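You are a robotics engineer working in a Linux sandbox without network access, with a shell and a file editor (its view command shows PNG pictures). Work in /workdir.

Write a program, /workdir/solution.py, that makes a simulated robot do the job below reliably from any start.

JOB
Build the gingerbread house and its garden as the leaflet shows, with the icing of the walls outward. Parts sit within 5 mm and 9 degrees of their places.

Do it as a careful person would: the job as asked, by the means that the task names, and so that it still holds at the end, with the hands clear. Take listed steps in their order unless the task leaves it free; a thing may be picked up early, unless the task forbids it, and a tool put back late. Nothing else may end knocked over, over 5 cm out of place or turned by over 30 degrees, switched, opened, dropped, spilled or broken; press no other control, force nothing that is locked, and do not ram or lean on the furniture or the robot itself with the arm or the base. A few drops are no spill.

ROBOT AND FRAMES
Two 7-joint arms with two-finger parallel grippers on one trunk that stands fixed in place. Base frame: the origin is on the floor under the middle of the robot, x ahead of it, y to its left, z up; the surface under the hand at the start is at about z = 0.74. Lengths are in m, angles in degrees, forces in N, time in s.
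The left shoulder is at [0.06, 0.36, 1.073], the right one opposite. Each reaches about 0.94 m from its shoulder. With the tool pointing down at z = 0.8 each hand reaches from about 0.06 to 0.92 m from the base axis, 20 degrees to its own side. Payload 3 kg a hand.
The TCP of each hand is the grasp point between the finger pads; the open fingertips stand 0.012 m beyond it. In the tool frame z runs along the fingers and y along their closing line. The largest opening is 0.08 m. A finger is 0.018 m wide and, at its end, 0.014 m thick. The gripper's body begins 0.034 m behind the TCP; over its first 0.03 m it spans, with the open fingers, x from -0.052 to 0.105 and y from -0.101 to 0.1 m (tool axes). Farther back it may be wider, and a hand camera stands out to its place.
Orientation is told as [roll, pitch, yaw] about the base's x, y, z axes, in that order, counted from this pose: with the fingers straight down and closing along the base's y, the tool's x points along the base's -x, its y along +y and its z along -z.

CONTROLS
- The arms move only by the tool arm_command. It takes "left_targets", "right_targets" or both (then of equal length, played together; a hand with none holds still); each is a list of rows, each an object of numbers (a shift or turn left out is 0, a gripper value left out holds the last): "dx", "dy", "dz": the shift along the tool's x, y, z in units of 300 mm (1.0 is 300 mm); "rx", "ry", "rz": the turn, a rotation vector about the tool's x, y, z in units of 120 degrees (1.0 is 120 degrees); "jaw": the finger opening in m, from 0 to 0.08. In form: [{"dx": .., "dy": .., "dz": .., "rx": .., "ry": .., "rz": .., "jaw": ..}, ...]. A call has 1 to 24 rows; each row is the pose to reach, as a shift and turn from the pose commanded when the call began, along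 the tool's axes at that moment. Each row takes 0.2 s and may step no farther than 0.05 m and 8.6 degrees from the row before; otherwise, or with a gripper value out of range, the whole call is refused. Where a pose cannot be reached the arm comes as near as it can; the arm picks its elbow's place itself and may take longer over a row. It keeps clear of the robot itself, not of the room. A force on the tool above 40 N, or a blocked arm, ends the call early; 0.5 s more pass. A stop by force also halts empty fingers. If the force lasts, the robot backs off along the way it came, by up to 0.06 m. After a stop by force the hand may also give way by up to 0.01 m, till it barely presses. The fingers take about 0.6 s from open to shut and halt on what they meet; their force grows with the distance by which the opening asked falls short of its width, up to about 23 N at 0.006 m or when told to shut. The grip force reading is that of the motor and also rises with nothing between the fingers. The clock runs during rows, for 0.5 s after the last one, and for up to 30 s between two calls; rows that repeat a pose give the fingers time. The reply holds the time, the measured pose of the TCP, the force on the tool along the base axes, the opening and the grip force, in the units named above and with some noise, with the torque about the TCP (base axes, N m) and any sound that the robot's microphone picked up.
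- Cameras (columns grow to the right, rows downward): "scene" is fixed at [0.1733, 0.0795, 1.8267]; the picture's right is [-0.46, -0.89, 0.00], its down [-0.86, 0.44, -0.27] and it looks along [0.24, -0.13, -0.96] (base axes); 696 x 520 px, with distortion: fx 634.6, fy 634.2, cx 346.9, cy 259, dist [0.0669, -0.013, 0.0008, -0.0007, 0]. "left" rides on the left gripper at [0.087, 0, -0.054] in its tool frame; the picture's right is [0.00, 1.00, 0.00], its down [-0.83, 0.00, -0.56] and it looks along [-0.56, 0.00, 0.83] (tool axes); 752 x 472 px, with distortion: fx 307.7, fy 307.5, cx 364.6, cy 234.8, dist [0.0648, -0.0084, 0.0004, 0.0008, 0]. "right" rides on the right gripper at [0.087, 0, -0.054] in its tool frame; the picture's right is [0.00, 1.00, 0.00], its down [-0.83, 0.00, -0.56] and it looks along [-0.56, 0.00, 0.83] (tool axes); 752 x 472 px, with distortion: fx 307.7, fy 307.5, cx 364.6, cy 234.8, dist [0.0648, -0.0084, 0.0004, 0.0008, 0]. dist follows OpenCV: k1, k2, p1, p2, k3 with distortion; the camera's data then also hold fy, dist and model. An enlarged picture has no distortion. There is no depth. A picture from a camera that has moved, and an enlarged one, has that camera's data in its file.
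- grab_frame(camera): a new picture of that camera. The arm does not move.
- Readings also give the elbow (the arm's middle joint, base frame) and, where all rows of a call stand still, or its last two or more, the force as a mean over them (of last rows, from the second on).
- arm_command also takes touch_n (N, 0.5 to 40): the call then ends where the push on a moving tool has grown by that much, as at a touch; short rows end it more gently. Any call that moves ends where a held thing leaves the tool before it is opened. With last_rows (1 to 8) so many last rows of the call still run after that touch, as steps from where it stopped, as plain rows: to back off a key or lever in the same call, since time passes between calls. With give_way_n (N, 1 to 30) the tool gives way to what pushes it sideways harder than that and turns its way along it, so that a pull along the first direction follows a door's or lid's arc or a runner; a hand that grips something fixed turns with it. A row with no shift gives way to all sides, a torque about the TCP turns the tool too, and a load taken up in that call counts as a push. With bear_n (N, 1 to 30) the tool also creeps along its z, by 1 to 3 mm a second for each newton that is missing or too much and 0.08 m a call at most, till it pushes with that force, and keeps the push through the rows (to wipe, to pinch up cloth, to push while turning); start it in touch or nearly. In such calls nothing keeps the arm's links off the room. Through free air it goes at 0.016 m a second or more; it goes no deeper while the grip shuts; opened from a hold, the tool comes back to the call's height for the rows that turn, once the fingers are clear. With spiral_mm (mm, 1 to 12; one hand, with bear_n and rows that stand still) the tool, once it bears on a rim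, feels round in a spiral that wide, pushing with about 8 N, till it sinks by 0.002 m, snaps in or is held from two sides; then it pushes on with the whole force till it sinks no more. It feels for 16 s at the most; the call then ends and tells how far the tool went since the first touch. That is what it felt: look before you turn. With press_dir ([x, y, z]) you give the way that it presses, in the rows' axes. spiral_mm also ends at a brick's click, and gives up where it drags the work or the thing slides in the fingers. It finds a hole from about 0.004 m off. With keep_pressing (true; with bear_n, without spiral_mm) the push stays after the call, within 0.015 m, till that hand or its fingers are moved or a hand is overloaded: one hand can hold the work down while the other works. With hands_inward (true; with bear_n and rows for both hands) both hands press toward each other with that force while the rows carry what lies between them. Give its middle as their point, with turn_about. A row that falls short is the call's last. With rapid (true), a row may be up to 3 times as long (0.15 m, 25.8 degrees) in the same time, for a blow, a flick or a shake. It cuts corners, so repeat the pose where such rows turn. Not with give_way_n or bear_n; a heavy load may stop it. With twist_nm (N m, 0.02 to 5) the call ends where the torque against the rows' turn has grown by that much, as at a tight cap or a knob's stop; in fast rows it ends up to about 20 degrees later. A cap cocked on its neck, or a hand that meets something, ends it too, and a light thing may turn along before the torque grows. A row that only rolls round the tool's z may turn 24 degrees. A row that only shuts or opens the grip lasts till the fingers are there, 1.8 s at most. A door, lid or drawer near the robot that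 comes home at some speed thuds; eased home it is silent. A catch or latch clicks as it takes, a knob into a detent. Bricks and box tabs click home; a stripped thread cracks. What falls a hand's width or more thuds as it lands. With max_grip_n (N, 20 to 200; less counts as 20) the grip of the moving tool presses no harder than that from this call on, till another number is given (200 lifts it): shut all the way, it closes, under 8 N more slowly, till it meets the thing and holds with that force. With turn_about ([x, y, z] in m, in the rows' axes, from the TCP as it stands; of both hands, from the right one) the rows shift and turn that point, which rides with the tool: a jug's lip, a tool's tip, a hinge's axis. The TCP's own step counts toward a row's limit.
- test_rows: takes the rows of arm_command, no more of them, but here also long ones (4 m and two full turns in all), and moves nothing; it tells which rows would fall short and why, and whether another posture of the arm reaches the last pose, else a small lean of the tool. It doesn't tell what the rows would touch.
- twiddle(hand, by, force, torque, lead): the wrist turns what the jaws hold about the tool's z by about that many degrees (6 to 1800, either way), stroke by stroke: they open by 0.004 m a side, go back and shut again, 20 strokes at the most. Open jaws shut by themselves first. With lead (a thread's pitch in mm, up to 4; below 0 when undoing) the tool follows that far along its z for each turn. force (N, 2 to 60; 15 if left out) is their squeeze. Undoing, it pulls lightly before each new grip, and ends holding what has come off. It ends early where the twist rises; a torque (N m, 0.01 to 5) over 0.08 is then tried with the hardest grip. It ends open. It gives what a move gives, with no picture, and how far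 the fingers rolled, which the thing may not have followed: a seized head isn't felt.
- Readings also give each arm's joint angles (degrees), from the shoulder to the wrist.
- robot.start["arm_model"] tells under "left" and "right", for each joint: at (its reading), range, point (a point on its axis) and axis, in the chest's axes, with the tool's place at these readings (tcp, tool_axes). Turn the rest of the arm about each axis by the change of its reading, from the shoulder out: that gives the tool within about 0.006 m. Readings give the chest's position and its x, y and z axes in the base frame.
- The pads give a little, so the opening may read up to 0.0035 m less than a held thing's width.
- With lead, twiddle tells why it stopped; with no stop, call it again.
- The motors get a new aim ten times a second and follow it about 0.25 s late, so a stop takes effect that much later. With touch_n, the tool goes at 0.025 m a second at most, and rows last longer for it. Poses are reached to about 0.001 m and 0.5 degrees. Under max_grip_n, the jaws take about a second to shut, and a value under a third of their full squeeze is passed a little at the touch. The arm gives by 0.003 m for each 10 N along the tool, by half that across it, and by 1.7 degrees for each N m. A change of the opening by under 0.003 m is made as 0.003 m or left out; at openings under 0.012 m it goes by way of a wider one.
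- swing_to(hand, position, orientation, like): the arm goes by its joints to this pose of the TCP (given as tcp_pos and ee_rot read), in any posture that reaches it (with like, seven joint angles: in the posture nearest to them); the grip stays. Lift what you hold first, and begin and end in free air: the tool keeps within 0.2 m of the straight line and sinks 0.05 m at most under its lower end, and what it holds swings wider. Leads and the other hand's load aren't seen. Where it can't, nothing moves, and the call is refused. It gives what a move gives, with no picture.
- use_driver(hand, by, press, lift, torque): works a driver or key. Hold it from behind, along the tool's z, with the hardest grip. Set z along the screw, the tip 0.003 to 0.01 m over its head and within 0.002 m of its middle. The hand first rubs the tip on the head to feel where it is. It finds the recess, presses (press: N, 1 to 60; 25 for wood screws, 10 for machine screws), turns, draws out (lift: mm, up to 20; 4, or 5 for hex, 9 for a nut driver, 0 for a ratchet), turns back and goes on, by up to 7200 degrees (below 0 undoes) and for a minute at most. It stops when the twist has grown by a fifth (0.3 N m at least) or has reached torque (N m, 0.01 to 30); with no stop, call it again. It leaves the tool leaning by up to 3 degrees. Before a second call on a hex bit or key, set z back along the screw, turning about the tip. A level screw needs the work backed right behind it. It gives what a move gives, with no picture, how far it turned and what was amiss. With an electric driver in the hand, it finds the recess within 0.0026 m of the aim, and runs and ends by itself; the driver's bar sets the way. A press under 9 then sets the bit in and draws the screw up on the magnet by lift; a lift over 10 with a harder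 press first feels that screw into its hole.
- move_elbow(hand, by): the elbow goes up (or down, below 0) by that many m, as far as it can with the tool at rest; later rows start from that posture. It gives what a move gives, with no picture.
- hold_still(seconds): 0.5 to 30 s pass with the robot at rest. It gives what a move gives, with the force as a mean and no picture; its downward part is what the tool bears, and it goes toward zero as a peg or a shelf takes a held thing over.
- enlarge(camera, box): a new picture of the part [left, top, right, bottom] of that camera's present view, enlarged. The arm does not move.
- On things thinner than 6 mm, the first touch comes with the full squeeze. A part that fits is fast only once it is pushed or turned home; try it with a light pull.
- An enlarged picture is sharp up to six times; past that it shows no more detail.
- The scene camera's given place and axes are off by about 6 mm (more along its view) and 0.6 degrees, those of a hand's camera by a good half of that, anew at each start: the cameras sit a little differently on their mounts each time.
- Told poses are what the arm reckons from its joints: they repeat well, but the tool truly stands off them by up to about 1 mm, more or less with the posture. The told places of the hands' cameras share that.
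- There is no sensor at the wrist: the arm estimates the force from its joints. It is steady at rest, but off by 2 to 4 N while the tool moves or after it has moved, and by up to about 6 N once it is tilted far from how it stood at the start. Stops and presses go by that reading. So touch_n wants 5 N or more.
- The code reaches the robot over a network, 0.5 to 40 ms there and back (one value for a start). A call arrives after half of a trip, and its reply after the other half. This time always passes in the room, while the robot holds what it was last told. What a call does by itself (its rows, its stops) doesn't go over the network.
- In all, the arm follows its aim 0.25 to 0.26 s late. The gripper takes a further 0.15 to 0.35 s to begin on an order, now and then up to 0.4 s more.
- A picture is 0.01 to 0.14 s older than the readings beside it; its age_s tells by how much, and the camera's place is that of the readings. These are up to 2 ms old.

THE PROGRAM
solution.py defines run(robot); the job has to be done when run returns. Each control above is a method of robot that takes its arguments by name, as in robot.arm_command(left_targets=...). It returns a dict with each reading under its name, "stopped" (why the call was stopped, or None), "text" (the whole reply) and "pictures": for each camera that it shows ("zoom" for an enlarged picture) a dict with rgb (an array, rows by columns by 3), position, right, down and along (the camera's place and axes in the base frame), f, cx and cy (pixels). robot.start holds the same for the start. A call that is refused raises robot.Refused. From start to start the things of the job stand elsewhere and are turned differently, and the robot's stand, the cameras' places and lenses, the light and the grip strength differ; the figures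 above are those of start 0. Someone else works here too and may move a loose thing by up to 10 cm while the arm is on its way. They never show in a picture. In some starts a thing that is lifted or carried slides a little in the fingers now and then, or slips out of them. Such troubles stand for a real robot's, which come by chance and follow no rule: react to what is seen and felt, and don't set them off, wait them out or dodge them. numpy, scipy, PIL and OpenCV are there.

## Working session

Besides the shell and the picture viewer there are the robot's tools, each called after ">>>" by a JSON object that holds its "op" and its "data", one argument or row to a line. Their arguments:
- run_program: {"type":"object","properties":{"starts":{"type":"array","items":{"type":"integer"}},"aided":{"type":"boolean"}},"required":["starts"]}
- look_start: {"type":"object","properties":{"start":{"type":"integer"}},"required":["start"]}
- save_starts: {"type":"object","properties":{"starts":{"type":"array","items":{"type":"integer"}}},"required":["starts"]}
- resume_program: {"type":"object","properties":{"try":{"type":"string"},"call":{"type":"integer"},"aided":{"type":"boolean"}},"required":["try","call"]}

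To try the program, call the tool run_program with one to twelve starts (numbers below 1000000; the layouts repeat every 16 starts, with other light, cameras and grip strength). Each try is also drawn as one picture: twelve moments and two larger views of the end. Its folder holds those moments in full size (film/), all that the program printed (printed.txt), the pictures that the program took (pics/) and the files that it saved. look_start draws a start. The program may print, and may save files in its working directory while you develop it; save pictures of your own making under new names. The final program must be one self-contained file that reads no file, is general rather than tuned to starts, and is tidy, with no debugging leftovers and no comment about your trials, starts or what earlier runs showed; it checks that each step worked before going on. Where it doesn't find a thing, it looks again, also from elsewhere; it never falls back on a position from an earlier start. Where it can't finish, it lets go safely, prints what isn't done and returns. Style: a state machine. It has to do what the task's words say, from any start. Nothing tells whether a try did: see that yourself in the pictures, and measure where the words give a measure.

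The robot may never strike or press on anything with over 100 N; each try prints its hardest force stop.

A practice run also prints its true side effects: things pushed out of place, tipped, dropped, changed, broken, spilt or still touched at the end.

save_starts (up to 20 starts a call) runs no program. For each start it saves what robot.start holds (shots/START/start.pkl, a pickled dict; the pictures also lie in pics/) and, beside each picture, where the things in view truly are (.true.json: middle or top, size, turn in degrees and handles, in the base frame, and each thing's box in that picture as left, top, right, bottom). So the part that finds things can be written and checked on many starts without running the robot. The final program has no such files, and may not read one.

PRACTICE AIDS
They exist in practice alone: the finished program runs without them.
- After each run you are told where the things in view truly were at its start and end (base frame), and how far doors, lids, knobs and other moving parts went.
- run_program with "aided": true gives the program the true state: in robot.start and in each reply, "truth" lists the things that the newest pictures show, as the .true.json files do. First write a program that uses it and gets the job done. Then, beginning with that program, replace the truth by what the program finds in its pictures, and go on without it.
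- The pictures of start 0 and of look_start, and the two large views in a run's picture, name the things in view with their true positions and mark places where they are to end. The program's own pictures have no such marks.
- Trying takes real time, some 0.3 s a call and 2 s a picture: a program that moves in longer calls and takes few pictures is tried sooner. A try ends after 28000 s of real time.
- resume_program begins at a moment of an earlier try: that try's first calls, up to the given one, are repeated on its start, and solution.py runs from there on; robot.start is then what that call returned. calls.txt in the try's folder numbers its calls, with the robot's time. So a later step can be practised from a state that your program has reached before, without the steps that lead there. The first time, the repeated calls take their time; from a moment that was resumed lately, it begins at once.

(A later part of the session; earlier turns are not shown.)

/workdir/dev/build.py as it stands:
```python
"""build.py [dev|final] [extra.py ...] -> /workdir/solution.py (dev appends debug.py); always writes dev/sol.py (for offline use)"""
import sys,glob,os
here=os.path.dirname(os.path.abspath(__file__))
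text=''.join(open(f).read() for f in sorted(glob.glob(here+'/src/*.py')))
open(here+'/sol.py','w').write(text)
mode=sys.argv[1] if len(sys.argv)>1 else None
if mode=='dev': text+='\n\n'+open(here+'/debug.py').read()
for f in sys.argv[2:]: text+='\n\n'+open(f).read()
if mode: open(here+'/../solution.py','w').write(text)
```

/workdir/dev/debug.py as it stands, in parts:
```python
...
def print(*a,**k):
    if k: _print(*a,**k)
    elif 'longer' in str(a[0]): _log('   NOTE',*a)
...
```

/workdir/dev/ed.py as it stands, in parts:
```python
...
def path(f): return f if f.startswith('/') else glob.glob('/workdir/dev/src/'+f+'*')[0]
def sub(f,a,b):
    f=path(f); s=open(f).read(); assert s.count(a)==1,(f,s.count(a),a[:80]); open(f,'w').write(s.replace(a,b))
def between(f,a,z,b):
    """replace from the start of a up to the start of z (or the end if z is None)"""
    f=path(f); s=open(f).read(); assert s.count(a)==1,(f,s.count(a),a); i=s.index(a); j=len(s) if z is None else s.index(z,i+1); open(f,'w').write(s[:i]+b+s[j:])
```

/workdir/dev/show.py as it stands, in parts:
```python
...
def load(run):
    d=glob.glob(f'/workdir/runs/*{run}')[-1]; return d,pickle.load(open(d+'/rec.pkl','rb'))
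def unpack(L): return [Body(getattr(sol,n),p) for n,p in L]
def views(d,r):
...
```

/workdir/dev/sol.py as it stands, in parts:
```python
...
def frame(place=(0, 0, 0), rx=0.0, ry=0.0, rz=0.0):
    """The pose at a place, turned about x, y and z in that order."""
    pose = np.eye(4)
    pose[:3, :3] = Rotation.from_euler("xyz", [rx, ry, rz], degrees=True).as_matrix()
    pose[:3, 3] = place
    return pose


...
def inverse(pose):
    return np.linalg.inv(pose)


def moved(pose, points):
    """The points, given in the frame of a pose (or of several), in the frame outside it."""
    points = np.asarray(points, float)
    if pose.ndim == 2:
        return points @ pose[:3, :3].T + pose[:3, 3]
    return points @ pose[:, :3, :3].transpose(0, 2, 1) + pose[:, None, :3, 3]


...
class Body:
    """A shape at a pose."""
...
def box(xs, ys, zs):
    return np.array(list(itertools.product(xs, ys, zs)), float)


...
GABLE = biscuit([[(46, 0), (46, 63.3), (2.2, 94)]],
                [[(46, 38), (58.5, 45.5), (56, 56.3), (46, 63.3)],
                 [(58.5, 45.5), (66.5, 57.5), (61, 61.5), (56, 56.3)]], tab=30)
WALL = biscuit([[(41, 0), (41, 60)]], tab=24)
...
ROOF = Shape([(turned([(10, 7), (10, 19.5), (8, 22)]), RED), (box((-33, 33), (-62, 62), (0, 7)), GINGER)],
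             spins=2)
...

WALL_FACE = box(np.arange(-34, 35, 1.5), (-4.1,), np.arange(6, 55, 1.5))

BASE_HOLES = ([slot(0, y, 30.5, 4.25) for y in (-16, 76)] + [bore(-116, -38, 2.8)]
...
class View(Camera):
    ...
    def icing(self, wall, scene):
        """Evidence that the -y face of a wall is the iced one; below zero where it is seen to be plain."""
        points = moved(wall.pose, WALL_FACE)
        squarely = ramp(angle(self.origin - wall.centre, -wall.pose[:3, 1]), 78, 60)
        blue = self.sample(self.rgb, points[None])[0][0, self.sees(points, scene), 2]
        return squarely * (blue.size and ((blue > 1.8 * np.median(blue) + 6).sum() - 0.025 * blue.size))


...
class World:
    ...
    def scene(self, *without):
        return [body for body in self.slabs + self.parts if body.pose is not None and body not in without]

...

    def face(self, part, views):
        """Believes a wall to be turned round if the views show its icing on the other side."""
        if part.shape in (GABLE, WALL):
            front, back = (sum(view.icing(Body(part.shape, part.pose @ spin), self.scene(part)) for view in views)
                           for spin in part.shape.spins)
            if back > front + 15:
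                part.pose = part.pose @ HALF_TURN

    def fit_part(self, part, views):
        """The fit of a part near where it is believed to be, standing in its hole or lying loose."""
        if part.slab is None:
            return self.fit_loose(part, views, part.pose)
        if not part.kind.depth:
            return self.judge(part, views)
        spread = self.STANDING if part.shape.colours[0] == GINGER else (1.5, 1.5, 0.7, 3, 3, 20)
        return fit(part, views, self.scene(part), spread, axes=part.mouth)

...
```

View /workdir/pics/a.png

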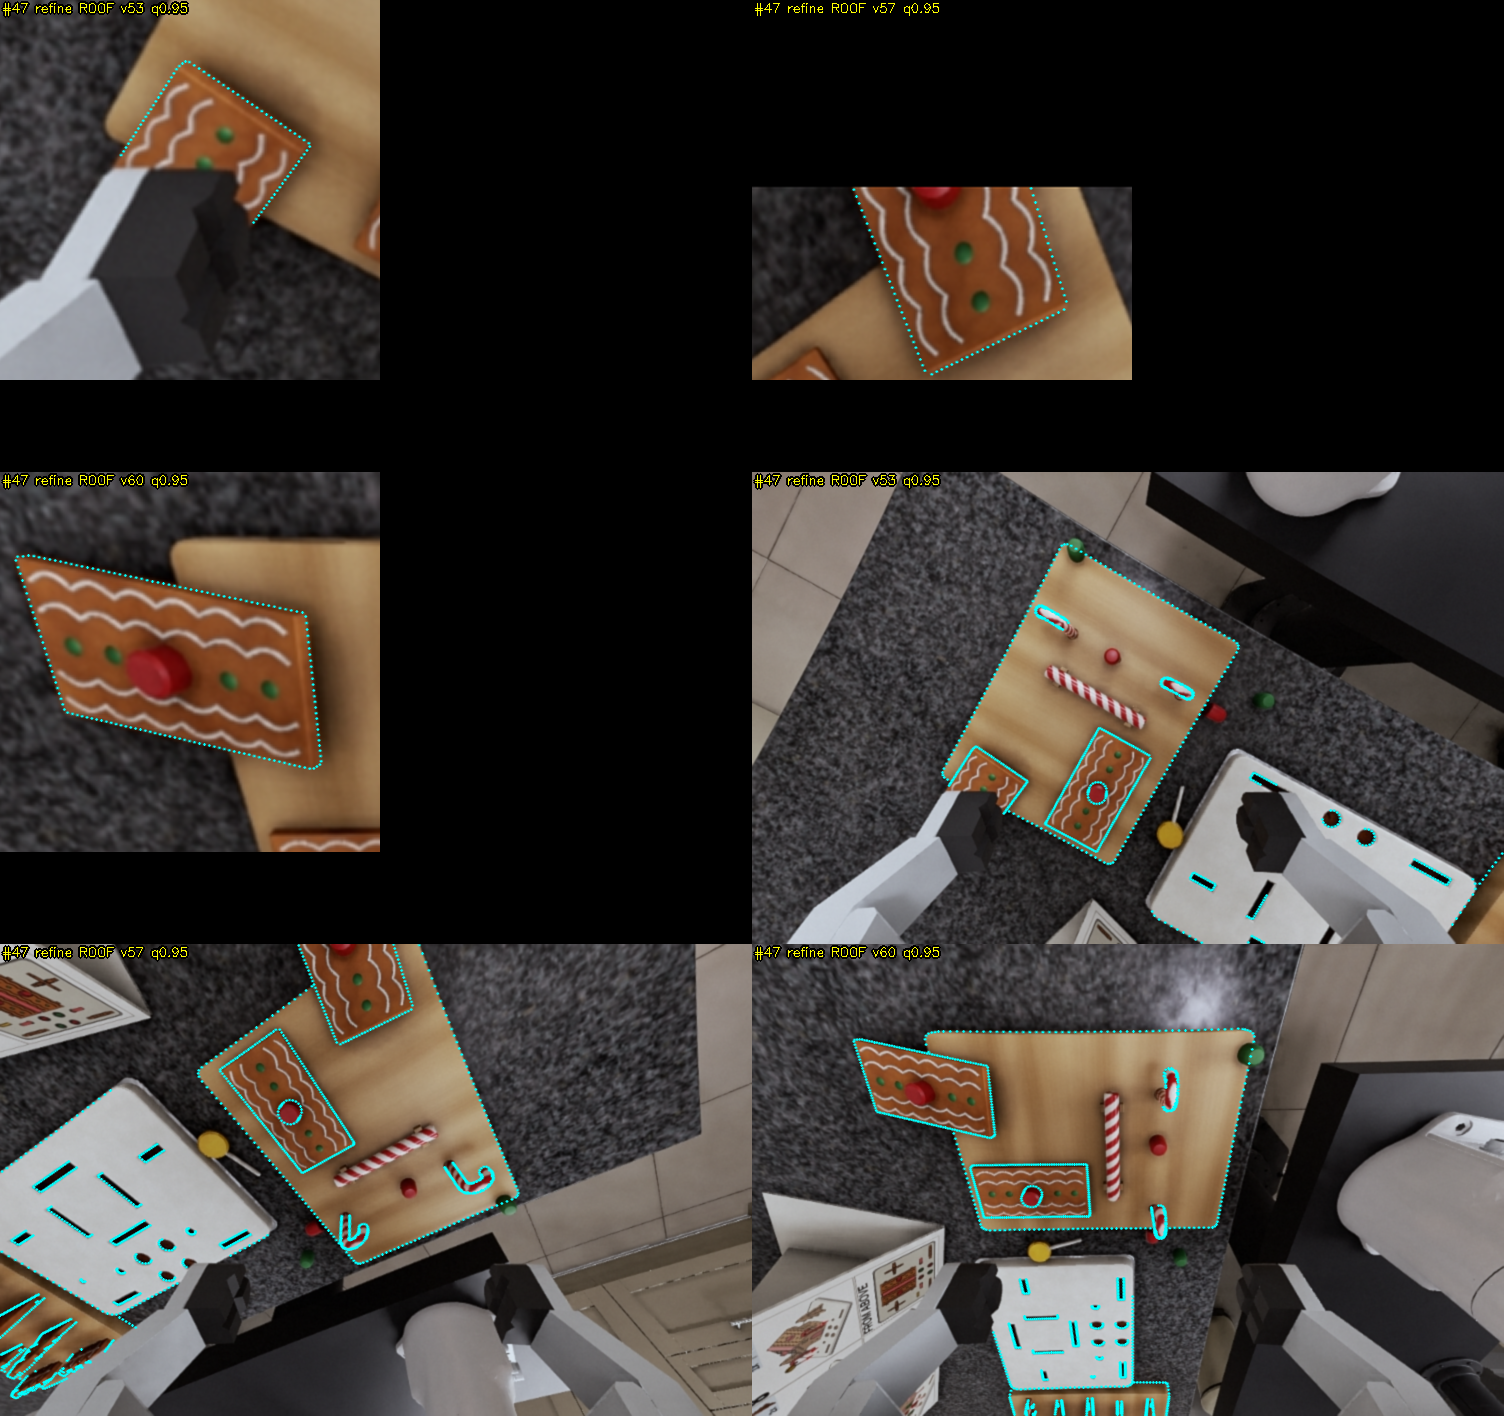

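```bash
cd /workdir/dev; ls -t | head -20; ls -t ../runs | head -16; cat ed.py; grep -h -A1 "refine ROOF" ../runs/0[3-6]*/log.txt | grep " at " | awk '{gsub(/[\[\]]/," "); print ($5>100||$5<-100)?"down":"up"}' | sort | uniq -c
```

```text
sol.py
t96.py
x_stop.py
lastpics.py
final_055.py
src_bak16
e4.py
t95.py
e3.py
t94.py
t91.py
e2.py
src
t93.py
e1.py
old_sol.py
t92.py
t90.py
src_bak15
debug.py
067_start142
066_start142
065_start142
064_start142
063_start142
062_start142
061_start142
060_start150
059_start150
058_start150
057_start150
056_start150
055_start147
055_start143
055_start145
055_start150
import glob
def path(f): return f if f.startswith('/') else glob.glob('/workdir/dev/src/'+f+'*')[0]
def sub(f,a,b):
    f=path(f); s=open(f).read(); assert s.count(a)==1,(f,s.count(a),a[:80]); open(f,'w').write(s.replace(a,b))
def between(f,a,z,b):
    """replace from the start of a up to the start of z (or the end if z is None)"""
    f=path(f); s=open(f).read(); assert s.count(a)==1,(f,s.count(a),a); i=s.index(a); j=len(s) if z is None else s.index(z,i+1); open(f,'w').write(s[:i]+b+s[j:])
     10 down
    400 up
```

```bash
cd /workdir/dev; for r in 056 057 058 059 060 061 062 063 064 065 066; do echo == $r; cat ../runs/${r}_*/printed.txt | head -30; done; ls /workdir/*.py /workdir/dev/p*.py /tmp/*.py 2>/dev/null
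```

```text
== 056
{'left_wrist_force': [0.6, 0.9, 0.8], 'left_grip_width': 0.0563, 'left_gripper_force': 36.8, 'right_wrist_force': [-0.7, -0.6, 0.2], 'right_grip_width': 0.08, 'right_gripper_force': 0.0}
== 057
{'left_wrist_force': [0.0, 1.4, -0.7], 'left_grip_width': 0.0512, 'left_gripper_force': 0.0, 'right_wrist_force': [-0.7, -0.6, 0.2], 'right_grip_width': 0.08, 'right_gripper_force': 0.0}
== 058
s 0.074 0.0 [0.7, 1.0, 1.0] [0.5731, -0.0263, 0.7741] [-0.1, 0.5, -1.5] None
g 0.056 35.2 [0.7, 0.8, 0.8] [0.5731, -0.0264, 0.7742] [-0.2, 0.5, -1.5] stopped in row 3 (left hand): the held thing left the tool; the commanded pose is now the measured one
h 0.0563 0.2 [0.9, 1.0, 0.8] [0.5731, -0.0263, 0.7742] [-0.2, 0.5, -1.5] None
up 0.0565 0.7 [0.9, -0.2, -0.2] [0.573, -0.026, 0.7762] [-0.2, 0.5, -1.5] None
up 0.0565 0.3 [0.1, 0.4, -0.2] [0.5728, -0.0261, 0.7789] [-0.2, 0.5, -1.5] None
up 0.0565 1.0 [1.2, 1.6, 0.5] [0.5732, -0.026, 0.7821] [-0.2, 0.5, -1.5] None
up 0.0565 1.0 [1.5, 2.6, 0.7] [0.5731, -0.0261, 0.7842] [-0.2, 0.5, -1.5] None
== 059
s 200.4 0.074 0.0 None
0.066 201.7 0.066 0.1 None
h 203.3 0.066 0.1 None
0.063 204.4 0.063 0.0 None
h 205.9 0.063 0.0 None
0.06 207.0 0.06 0.4 None
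h 208.6 0.06 0.3 None
0.057 209.8 0.053 22.5 stopped in row 3 (left hand): the held thing left the tool; the commanded pose is now the measured one
h 211.3 0.057 1.0 None
up 212.1 0.057 1.1 None
up 212.8 0.057 0.7 None
h 214.3 0.057 1.5 None
== 060
s 200.4 0.074 0.0 None
0.063 201.5 0.063 0.1 None
h 202.6 0.063 0.1 None
h 204.1 0.063 0.0 None
0.06 205.3 0.06 0.2 None
h 206.3 0.06 0.4 None
h 207.9 0.06 0.3 None
0.057 209.0 0.053 22.5 stopped in row 1 (left hand): the held thing left the tool; the commanded pose is now the measured one
h 210.1 0.057 1.0 None
h 211.6 0.057 1.1 None
up 212.3 0.057 0.6 None
up 213.0 0.057 1.4 None
h 214.6 0.057 1.2 None
== 061
s 392.4 0.0219 0.0 [0.1, -0.1, 1.2] None
g 393.7 0.0054 30.1 [-0.4, -0.3, 0.7] stopped in row 3 (left hand): the held thing left the tool; the commanded pose is now the measured one
h 394.7 0.0054 30.5 [-0.3, -0.2, 0.6] None
h 395.7 0.0054 29.8 [-0.2, -0.3, 0.6] None
h 396.7 0.0054 30.4 [-0.3, -0.3, 0.6] None
== 062
s 336.8 0.0219 0.0 [1.4, -1.2, 2.1] None
g 338.1 0.006 25.1 [0.0, -1.3, 1.9] None
h 339.1 0.006 25.4 [0.3, -1.3, 1.4] None
h 340.1 0.006 25.2 [0.4, -1.3, 1.2] None
h 341.1 0.006 24.5 [0.3, -1.4, 1.2] None
== 063
7.6 7.1/0(1.8s) 7.1/0 | 8.3/0(1.5s) 8.3/0 | 7.1/1(1.5s) 7.1/1
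7.2 7.0/3(1.5s) 7.0/3 | 8.2/0(1.6s) 8.2/0 | 8.2/0(1.5s) 8.2/0
6.9 7.0/2(1.5s) 7.0/3 | 7.0/3(1.3s) 7.0/4 | 7.0/4(1.3s) 7.0/4
6.6 7.0/4(1.5s) 7.0/4 | 7.0/4(1.5s) 7.0/4 | 7.0/4(1.5s) 7.0/4
6.3 7.0/4(1.6s) 7.0/4 | 7.0/4(1.3s) 7.0/4 | 7.0/4(1.5s) 7.0/4
6.1 7.0/4(1.3s) 7.0/3 | 7.0/4(1.5s) 7.0/4 | 7.0/4(1.5s) 7.0/4
5.9 5.6/29!(1.3s) 5.4/29 | 6.1/4(1.5s) 6.1/4 | 6.5/0(1.3s) 6.5/0
5.7 6.1/5(1.5s) 6.1/5 | 5.3/32(1.5s) 5.3/32 | 6.3/0(1.5s) 6.3/0
== 064
6.1/24(1.5s) 6.1/23 6.1/24 6.1/24 6.1/24 6.1/24 6.1/24 6.1/24 6.1/23
6.0/19(2.2s) 6.0/20 6.0/20 6.0/19 6.0/19 6.0/19 6.0/19 6.0/19 6.0/19
6.0/22(1.5s) 6.0/22 6.0/22 6.0/22 6.0/22 6.0/22 6.0/22 6.0/22 6.0/22
6.0/19(2.2s) 6.0/19 6.0/19 6.0/19 6.0/20 6.0/19 6.0/20 6.0/19 6.0/20
6.0/22(1.5s) 6.0/23 6.0/22 6.0/22 6.0/22 6.0/22 6.0/22 6.0/23 6.0/22
== 065
{'left_wrist_force': [2.3, 5.6, 1.9], 'left_grip_width': 0.0051, 'left_gripper_force': 29.6, 'right_wrist_force': [0.7, 1.6, -0.2], 'right_grip_width': 0.0433, 'right_gripper_force': 0.1} None
== 066
{'left_wrist_force': [0.0, -0.4, -1.4], 'left_grip_width': 0.0049, 'left_gripper_force': 28.7, 'right_wrist_force': [1.1, 1.8, 0.4], 'right_grip_width': 0.0433, 'right_gripper_force': 0.1} None
/tmp/sol.py
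/tmp/sol_keep.py
/workdir/dev/p1.py
/workdir/dev/p2.py
/workdir/dev/p3.py
/workdir/dev/p4.py
/workdir/dev/p5.py
/workdir/dev/p6.py
/workdir/dev/placed.py
/workdir/solution.py
/workdir/tr.py
```

```bash
cd /workdir/dev; cat > e5.py <<'EOF'
from ed import *
sub('20','''WALL_FACE = box(np.arange(-34, 35, 1.5), (-4.1,), np.arange(6, 55, 1.5))
''','''# Where a wall has its icing; and for each iced plate, the frame in which it has its icing there too.
WALL_FACE = box(np.arange(-34, 35, 1.5), (-4.1,), np.arange(6, 55, 1.5))
AS_WALL = {GABLE: np.eye(4), WALL: np.eye(4), ROOF: frame((30, 0, 3.5), rx=-90, rz=90)}
''')
between('65','    def face(self','    def fit_part','''    def face(self, part, views):
        """Believes an iced plate to be turned over if the views show its icing on the other side."""
        if part.shape in AS_WALL:
            sides = part.pose @ AS_WALL[part.shape] @ WALL.spins
            front, back = (sum(view.icing(Body(WALL, side), self.scene(part)) for view in views) for side in sides)
            if back > front + 15:
                part.pose = sides[1] @ inverse(AS_WALL[part.shape])

''')
EOF
python e5.py; python build.py; cat > t97.py <<'EOF'
from show import *
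import re
print(moved(AS_WALL[ROOF],WALL_FACE).min(0),moved(AS_WALL[ROOF],WALL_FACE).max(0))
n=0
for d in sorted(glob.glob('/workdir/runs/0[3-6]*')):
    if not os.path.exists(d+'/rec.pkl') or not os.path.exists(d+'/log.txt'): continue
    if 'refine ROOF' not in open(d+'/log.txt').read(): continue
    try: d,R=load(os.path.basename(d))
    except Exception as e: continue
    for k,r in enumerate(R['rec']):
        if r['who']=='refine' and r['name']=='ROOF' and r['q']>.5:
            down=r['pose'][2,2]<0.9
            n+=1
            if not down and n%8: continue
            try: vs=views(d,r); sc=unpack(r['scene'])
            except Exception as e: continue
            sides=r['pose']@AS_WALL[ROOF]@WALL.spins
            f,b=(sum(v.icing(Body(WALL,s),sc) for v in vs) for s in sides)
            print(os.path.basename(d),k,'z %.2f q %.2f front %.0f back %.0f'%(r['pose'][2,2],r['q'],f,b),'FLIP' if b>f+15 else '')
EOF
python t97.py
```

```text
[-24.  -34.    7.6] [24.  33.5  7.6]
034_start84 39 z 1.00 q 0.81 front 537 back 0 
034_start94 47 z 0.97 q 0.93 front 281 back 0 
036_start80 39 z 1.00 q 0.82 front 525 back 0 
037_start86 39 z 1.00 q 0.82 front 502 back 0 
040_start82 39 z 1.00 q 0.56 front 549 back 0 
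041_start101 170 z 1.00 q 0.99 front 234 back 0 
041_start103 190 z 1.00 q 0.88 front 491 back 0 
041_start104 192 z 1.00 q 0.84 front 467 back 0 
041_start89 163 z 1.00 q 0.99 front 259 back 0 
041_start92 42 z 1.00 q 0.82 front 527 back 0 
041_start92 47 z 0.87 q 0.74 front 365 back 0 
041_start92 163 z 0.90 q 0.99 front 366 back 0 
041_start96 42 z 1.00 q 0.90 front 466 back 0 
041_start99 42 z 1.00 q 0.81 front 572 back 0 
042_start90 47 z 1.00 q 0.78 front 479 back 0 
043_start32 75 z 1.00 q 0.82 front 259 back 0 
043_start33 180 z 1.00 q 0.99 front 216 back 0 
043_start34 206 z 1.00 q 0.91 front 551 back 0 
043_start36 47 z 1.00 q 0.85 front 583 back 0 
043_start37 147 z 1.00 q 0.91 front 223 back 0 
043_start38 312 z 1.00 q 0.98 front 327 back 0 
043_start39 211 z 0.99 q 0.91 front 551 back 0 
043_start40 163 z 1.00 q 0.90 front 219 back 0 
043_start42 42 z 1.00 q 0.76 front 486 back 0 
043_start42 168 z 1.00 q 0.81 front 445 back 0 
044_start44 47 z 0.90 q 0.80 front 317 back 0 
044_start44 223 z 1.00 q 0.99 front 290 back 0 
044_start44 228 z 0.90 q 0.86 front 444 back 0 
044_start44 251 z 0.90 q 0.91 front 369 back 0 
044_start45 47 z 1.00 q 0.86 front 431 back 0 
044_start47 258 z 1.00 q 0.98 front 272 back 0 
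044_start49 262 z 1.00 q 0.86 front 519 back 0 
044_start50 134 z 1.00 q 0.85 front 198 back 0 
044_start51 44 z 1.00 q 0.89 front 541 back 0 
044_start51 303 z 1.00 q 0.99 front 282 back 0 
044_start52 196 z 0.66 q 0.71 front 815 back 0 
044_start52 209 z 1.00 q 0.91 front 345 back 0 
044_start52 219 z 0.66 q 0.69 front 608 back 0 
044_start52 220 z 0.67 q 0.55 front 518 back 0 
044_start52 221 z 0.67 q 0.55 front 529 back 0 
044_start54 154 z 1.00 q 0.98 front 244 back 0 
044_start59 332 z 1.00 q 0.94 front 370 back 0 
045_start108 47 z 0.90 q 0.92 front 251 back 0 
045_start108 160 z 0.90 q 0.94 front 350 back 0 
045_start109 202 z 1.00 q 0.97 front 331 back 0 
045_start111 42 z 1.00 q 0.89 front 520 back 0 
045_start113 42 z 1.00 q 0.84 front 507 back 0 
045_start115 42 z 1.00 q 0.87 front 515 back 0 
045_start117 42 z 1.00 q 0.94 front 557 back 0 
045_start118 171 z 1.00 q 0.82 front 464 back 0 
045_start119 47 z -0.97 q 0.95 front 0 back 306 FLIP
045_start119 148 z 1.00 q 1.00 front 238 back 0 
045_start119 159 z -0.97 q 0.95 front 0 back 230 FLIP
045_start119 181 z -1.00 q 0.99 front 0 back -76 
047_start108 47 z 0.90 q 0.87 front 249 back 0 
047_start108 193 z 0.90 q 0.93 front 345 back 0 
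047_start110 42 z 1.00 q 0.87 front 568 back 0 
047_start118 204 z 1.00 q 0.98 front 338 back 0 
047_start121 105 z 1.00 q 0.88 front 249 back 0 
047_start122 224 z 1.00 q 0.91 front 283 back 0 
047_start124 47 z -0.84 q 0.63 front 0 back 226 FLIP
047_start124 187 z -0.85 q 0.84 front 0 back 317 FLIP
047_start125 216 z 1.00 q 0.92 front 337 back 0 
047_start127 47 z 1.00 q 0.83 front 638 back 0 
067_start142 47 z -0.97 q 0.95 front 0 back 292 FLIP
```

```bash
cd /workdir; cat > solution.py <<'EOF'
def run(robot):
    def show(t,r): print(t, round(r['clock'],1), r['left_grip_width'], r['left_gripper_force'], (r['stopped'] or '')[:50])
    def g(w,n=3,**k): return robot.arm_command(left_targets=[{'jaw':w}]*n,**k)
    show('s',robot.start)
    for k in range(4):
        show('shut',g(0,max_grip_n=20))
        show('h',robot.hold_still(seconds=1))
        show('h',robot.hold_still(seconds=8))
        show('open',g(0.072,max_grip_n=20))
    for w in (0.062,0.059):
        show(w,g(w,max_grip_n=20))
    show('open',g(0.072,max_grip_n=20))
EOF
```

```text
(no output)
```

>>> {"op": "resume_program", "data": {
  "try": "055_start150",
  "call": 105
}}

```text
start 150: the program ran to its end; ended at 259 s after 19 calls; force stops 0; side effects: none; picture: runs/068_start150/film.png
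truly, at the start (base frame, m): iced house base middle [0.584, -0.016, 0.75], turned -91.0 degrees; back gable middle [0.654, 0.319, 0.798], turned -88.0 degrees; front gable middle [0.602, 0.233, 0.798], turned -88.0 degrees; side wall middle [0.544, 0.326, 0.781], turned -88.0 degrees; side wall middle [0.548, 0.22, 0.781], turned -88.0 degrees; lower tree half middle [0.489, 0.324, 0.783], turned -88.0 degrees; gingerbread fence middle [0.434, 0.322, 0.767], turned -88.0 degrees; lower tree half middle [0.493, 0.218, 0.783], turned -88.0 degrees; gingerbread fence middle [0.438, 0.216, 0.767], turned -88.0 degrees; upper tree half middle [0.658, 0.207, 0.782], turned -88.0 degrees; roof panel middle [0.616, -0.272, 0.769], turned -89.0 degrees; candy cane middle [0.477, -0.259, 0.782], turned -89.0 degrees; upper tree half middle [0.598, 0.345, 0.782], turned -88.0 degrees; roof panel middle [0.663, -0.387, 0.769], turned 150.0 degrees; candy cane middle [0.479, -0.395, 0.782], turned -89.0 degrees; sugar stick middle [0.526, -0.325, 0.765], turned -89.0 degrees
truly, at the end (base frame, m): iced house base middle [0.584, -0.016, 0.75], turned -91.0 degrees; back gable middle [0.654, 0.319, 0.798], turned -88.0 degrees; front gable middle [0.625, -0.028, 0.764], turned -92.0 degrees; side wall middle [0.544, 0.326, 0.781], turned -88.0 degrees; upper tree half middle [0.658, 0.207, 0.782], turned -88.0 degrees; roof panel middle [0.616, -0.272, 0.769], turned -89.0 degrees; candy cane middle [0.477, -0.259, 0.782], turned -89.0 degrees; upper tree half middle [0.598, 0.345, 0.782], turned -88.0 degrees; roof panel middle [0.663, -0.387, 0.769], turned 150.0 degrees; candy cane middle [0.479, -0.395, 0.782], turned -89.0 degrees; sugar stick middle [0.526, -0.325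, 0.765], turned -89.0 degrees; red gumdrop middle [0.481, -0.189, 0.75], turned 171.0 degrees; green gumdrop middle [0.442, -0.238, 0.768], turned 22.0 degrees; red gumdrop middle [0.604, -0.182, 0.75], turned 115.0 degrees; green gumdrop middle [0.574, -0.432, 0.768], turned 32.0 degrees; lollipop middle [0.408, -0.134, 0.745], turned -126.0 degrees
s 200.4 0.074 0.0 
shut 202.3 0.0555 17.3 
h 203.9 0.0555 18.0 
h 212.4 0.0555 17.6 
open 213.7 0.0725 0.1 
shut 215.8 0.0553 17.7 
h 217.4 0.0553 18.0 
h 225.9 0.0553 18.2 
open 227.4 0.0722 0.1 
shut 229.5 0.0553 18.5 
h 231.1 0.055 17.8 
h 239.6 0.055 17.8 
open 241.1 0.072 0.1 
shut 243.2 0.0553 17.2 
h 244.8 0.0553 17.3 
h 253.3 0.0553 17.1 
open 254.8 0.0722 0.0 
0.062 256.3 0.0622 0.0 
0.059 257.5 0.0578 3.9 
open 259.0 0.0717 0.1
```

```bash
cd /workdir/dev; cat > t98.py <<'EOF'
import glob,re,collections,numpy as np
S=collections.defaultdict(list)
for f in sorted(glob.glob('/workdir/runs/04[1-9]*/log.txt')):
    kind=None
    for l in open(f):
        m=re.match(r'   (.*) (left|right) cost',l)
        if m: kind=m[1]
        m=re.match(r'   opening (\S+) squeeze (\S+) width (\S+)',l)
        if m: S[kind.replace('red ','').replace('green ','').replace('front ','').replace('back ',''),round(float(m[3]))].append((float(m[1]),float(m[2])))
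for k in sorted(S):
    a=np.array(S[k]); print(k,len(a),'open',np.percentile(a[:,0],(0,10,50,90,100)).round(1),'N',np.percentile(a[:,1],(0,10,50,90,100)).round(0))
EOF
python t98.py; grep -l -i "broken" ../runs/*/printed.txt ../runs/*/*.json 2>/dev/null | head; ls ../runs/055_start150
```

```text
('candy cane', 9) 2 open [8.9 9.  9.2 9.4 9.4] N [12. 13. 19. 25. 26.]
('candy cane', 10) 112 open [8.6 9.  9.2 9.4 9.6] N [ 6.  7. 11. 24. 29.]
('candy cane', 34) 28 open [32.6 32.9 33.  33.1 33.4] N [ 7. 12. 13. 16. 17.]
('fence', 8) 116 open [5.2 6.3 7.2 7.6 8. ] N [ 4.  7. 12. 28. 31.]
('fence', 44) 9 open [41.4 41.4 41.8 42.6 42.7] N [ 5.  5.  8.  9. 10.]
('gable', 8) 121 open [4.8 5.9 7.1 7.6 7.8] N [ 4.  6. 20. 29. 39.]
('gable', 60) 3 open [57.3 57.4 57.8 58.  58.1] N [4. 4. 4. 6. 7.]
('gumdrop', 18) 324 open [15.1 15.5 15.8 16.1 16.7] N [ 0.  7.  9. 13. 18.]
('gumdrop', 20) 4 open [18.5 18.5 18.6 18.7 18.7] N [10. 11. 13. 14. 14.]
('lollipop', 4) 6 open [2.2 2.5 3.5 4.2 4.2] N [ 4.  4.  6. 18. 30.]
('lollipop', 10) 49 open [8.4 8.5 9.1 9.4 9.6] N [ 4.  7. 11. 21. 25.]
('lollipop', 29) 77 open [27.2 27.4 27.6 27.9 28.3] N [ 5.  7.  9. 12. 14.]
('lollipop', 30) 5 open [27.  27.2 27.8 28.  28.1] N [4. 6. 8. 9. 9.]
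('lower tree half', 8) 108 open [5.5 6.3 7.5 7.7 8. ] N [ 3.  7.  9. 28. 32.]
('lower tree half', 28) 10 open [25.2 25.8 26.2 26.6 27. ] N [ 5.  7.  8. 10. 12.]
('lower tree half', 62) 3 open [58.5 58.7 59.3 59.5 59.5] N [2. 3. 5. 5. 5.]
('roof panel', 20) 121 open [18.  18.1 18.4 18.6 19. ] N [ 5.  8. 10. 13. 15.]
('roof panel', 66) 3 open [63.6 63.6 63.6 64.2 64.3] N [5. 5. 6. 6. 6.]
('side wall', 8) 114 open [5.6 6.2 7.3 7.6 7.8] N [ 2.  6. 10. 27. 31.]
('side wall', 48) 3 open [45.5 45.6 45.8 45.9 45.9] N [7. 7. 8. 8. 8.]
('sugar stick', 14) 63 open [12.9 13.  13.2 13.4 13.7] N [ 8. 10. 13. 17. 20.]
('upper tree half', 8) 111 open [4.1 6.3 7.4 7.6 7.8] N [ 4.  7. 10. 27. 41.]
('upper tree half', 62) 5 open [56.6 56.7 59.  59.8 59.9] N [5. 5. 7. 9. 9.]
calls.txt
film
film.png
pics
printed.txt
solution.py
```

```bash
cd /workdir; cat > solution.py <<'EOF'
import numpy as np
def run(robot):
    def f(r): return '%.1f/%.0f%s'%(1000*r['right_grip_width'], r['right_gripper_force'], '!' if r['stopped'] else '')
    def g(w,n=3,**k): return robot.arm_command(right_targets=[{'jaw':w}]*n,**k)
    def dz(d):
        n=int(abs(d)/0.01)+1
        return robot.arm_command(right_targets=[{'dz':d/0.3*(k+1)/n} for k in range(n)])
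    print('empty',f(g(0,max_grip_n=20)),[f(robot.hold_still(seconds=0.5)) for _ in range(5)],f(g(0.03,max_grip_n=20)))
    for name,p,yaw,w in (('gumdrop',(0.574,-0.432,0.773),0,0.04),('cane',(0.479,-0.395,0.812),90,0.03),('stick',(0.526,-0.325,0.772),90,0.03),('knob',(0.616,-0.272,0.780),0,0.04)):
        g(w,max_grip_n=20)
        try: robot.swing_to(hand='right',position=[p[0],p[1],p[2]+0.15],orientation=[0,0,yaw])
        except robot.Refused as e: print(e); continue
        r=dz(0.15); out=[name,r['right_tcp_pos'],r['stopped']]
        for k in range(3):
            out+=[f(g(0,max_grip_n=20)),f(robot.hold_still(seconds=5)),f(g(w,max_grip_n=20)),'|']
        print(*out); dz(-0.15)
EOF
```

```text
(no output)
```

>>> {"op": "resume_program", "data": {
  "try": "055_start150",
  "call": 105
}}

```text
start 150: the program ran to its end; ended at 368 s after 59 calls; force stops 0; side effects: none; picture: runs/069_start150/film.png
truly, at the start (base frame, m): iced house base middle [0.584, -0.016, 0.75], turned -91.0 degrees; back gable middle [0.654, 0.319, 0.798], turned -88.0 degrees; front gable middle [0.602, 0.233, 0.798], turned -88.0 degrees; side wall middle [0.544, 0.326, 0.781], turned -88.0 degrees; side wall middle [0.548, 0.22, 0.781], turned -88.0 degrees; lower tree half middle [0.489, 0.324, 0.783], turned -88.0 degrees; gingerbread fence middle [0.434, 0.322, 0.767], turned -88.0 degrees; lower tree half middle [0.493, 0.218, 0.783], turned -88.0 degrees; gingerbread fence middle [0.438, 0.216, 0.767], turned -88.0 degrees; upper tree half middle [0.658, 0.207, 0.782], turned -88.0 degrees; roof panel middle [0.616, -0.272, 0.769], turned -89.0 degrees; candy cane middle [0.477, -0.259, 0.782], turned -89.0 degrees; upper tree half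 middle [0.598, 0.345, 0.782], turned -88.0 degrees; roof panel middle [0.663, -0.387, 0.769], turned 150.0 degrees; candy cane middle [0.479, -0.395, 0.782], turned -89.0 degrees; sugar stick middle [0.526, -0.325, 0.765], turned -89.0 degrees
truly, at the end (base frame, m): iced house base middle [0.584, -0.016, 0.75], turned -91.0 degrees; back gable middle [0.654, 0.319, 0.798], turned -88.0 degrees; front gable middle [0.624, -0.029, 0.764], turned -92.0 degrees; side wall middle [0.544, 0.326, 0.781], turned -88.0 degrees; upper tree half middle [0.658, 0.207, 0.782], turned -88.0 degrees; roof panel middle [0.616, -0.272, 0.769], turned -89.0 degrees; candy cane middle [0.477, -0.259, 0.782], turned -89.0 degrees; upper tree half middle [0.598, 0.345, 0.782], turned -88.0 degrees; roof panel middle [0.663, -0.387, 0.769], turned 150.0 degrees; candy cane middle [0.479, -0.395, 0.782], turned -90.0 degrees; sugar stick middle [0.526, -0.325, 0.765], turned -90.0 degrees; red gumdrop middle [0.481, -0.189, 0.75], turned 171.0 degrees; green gumdrop middle [0.442, -0.238, 0.768], turned 22.0 degrees; red gumdrop middle [0.604, -0.182, 0.75], turned 115.0 degrees; green gumdrop middle [0.574, -0.432, 0.768], turned 31.0 degrees; lollipop middle [0.408, -0.134, 0.745], turned -126.0 degrees
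empty 0.0/23 ['0.0/23', '0.0/23', '0.0/23', '0.0/22', '0.0/23'] 30.0/0
gumdrop [0.574, -0.4319, 0.7735] None 15.5/17 15.5/17 40.5/0 | 15.2/17 15.2/18 40.3/0 | 15.0/18 15.0/18 40.0/0 |
cane [0.4791, -0.3947, 0.8118] None 9.0/25 9.0/26 30.0/0 | 9.0/25 9.0/25 30.0/0 | 9.0/19 9.0/19 30.0/0 |
stick [0.5261, -0.3248, 0.7722] None 13.2/18 13.2/17 30.2/0 | 13.2/17 13.2/17 30.2/0 | 13.2/17 13.2/18 30.2/0 |
knob [0.616, -0.2718, 0.78] None 18.0/17 18.0/17 40.0/0 | 18.0/17 18.0/18 40.0/0 | 18.0/18 18.0/18 40.0/0 |
```

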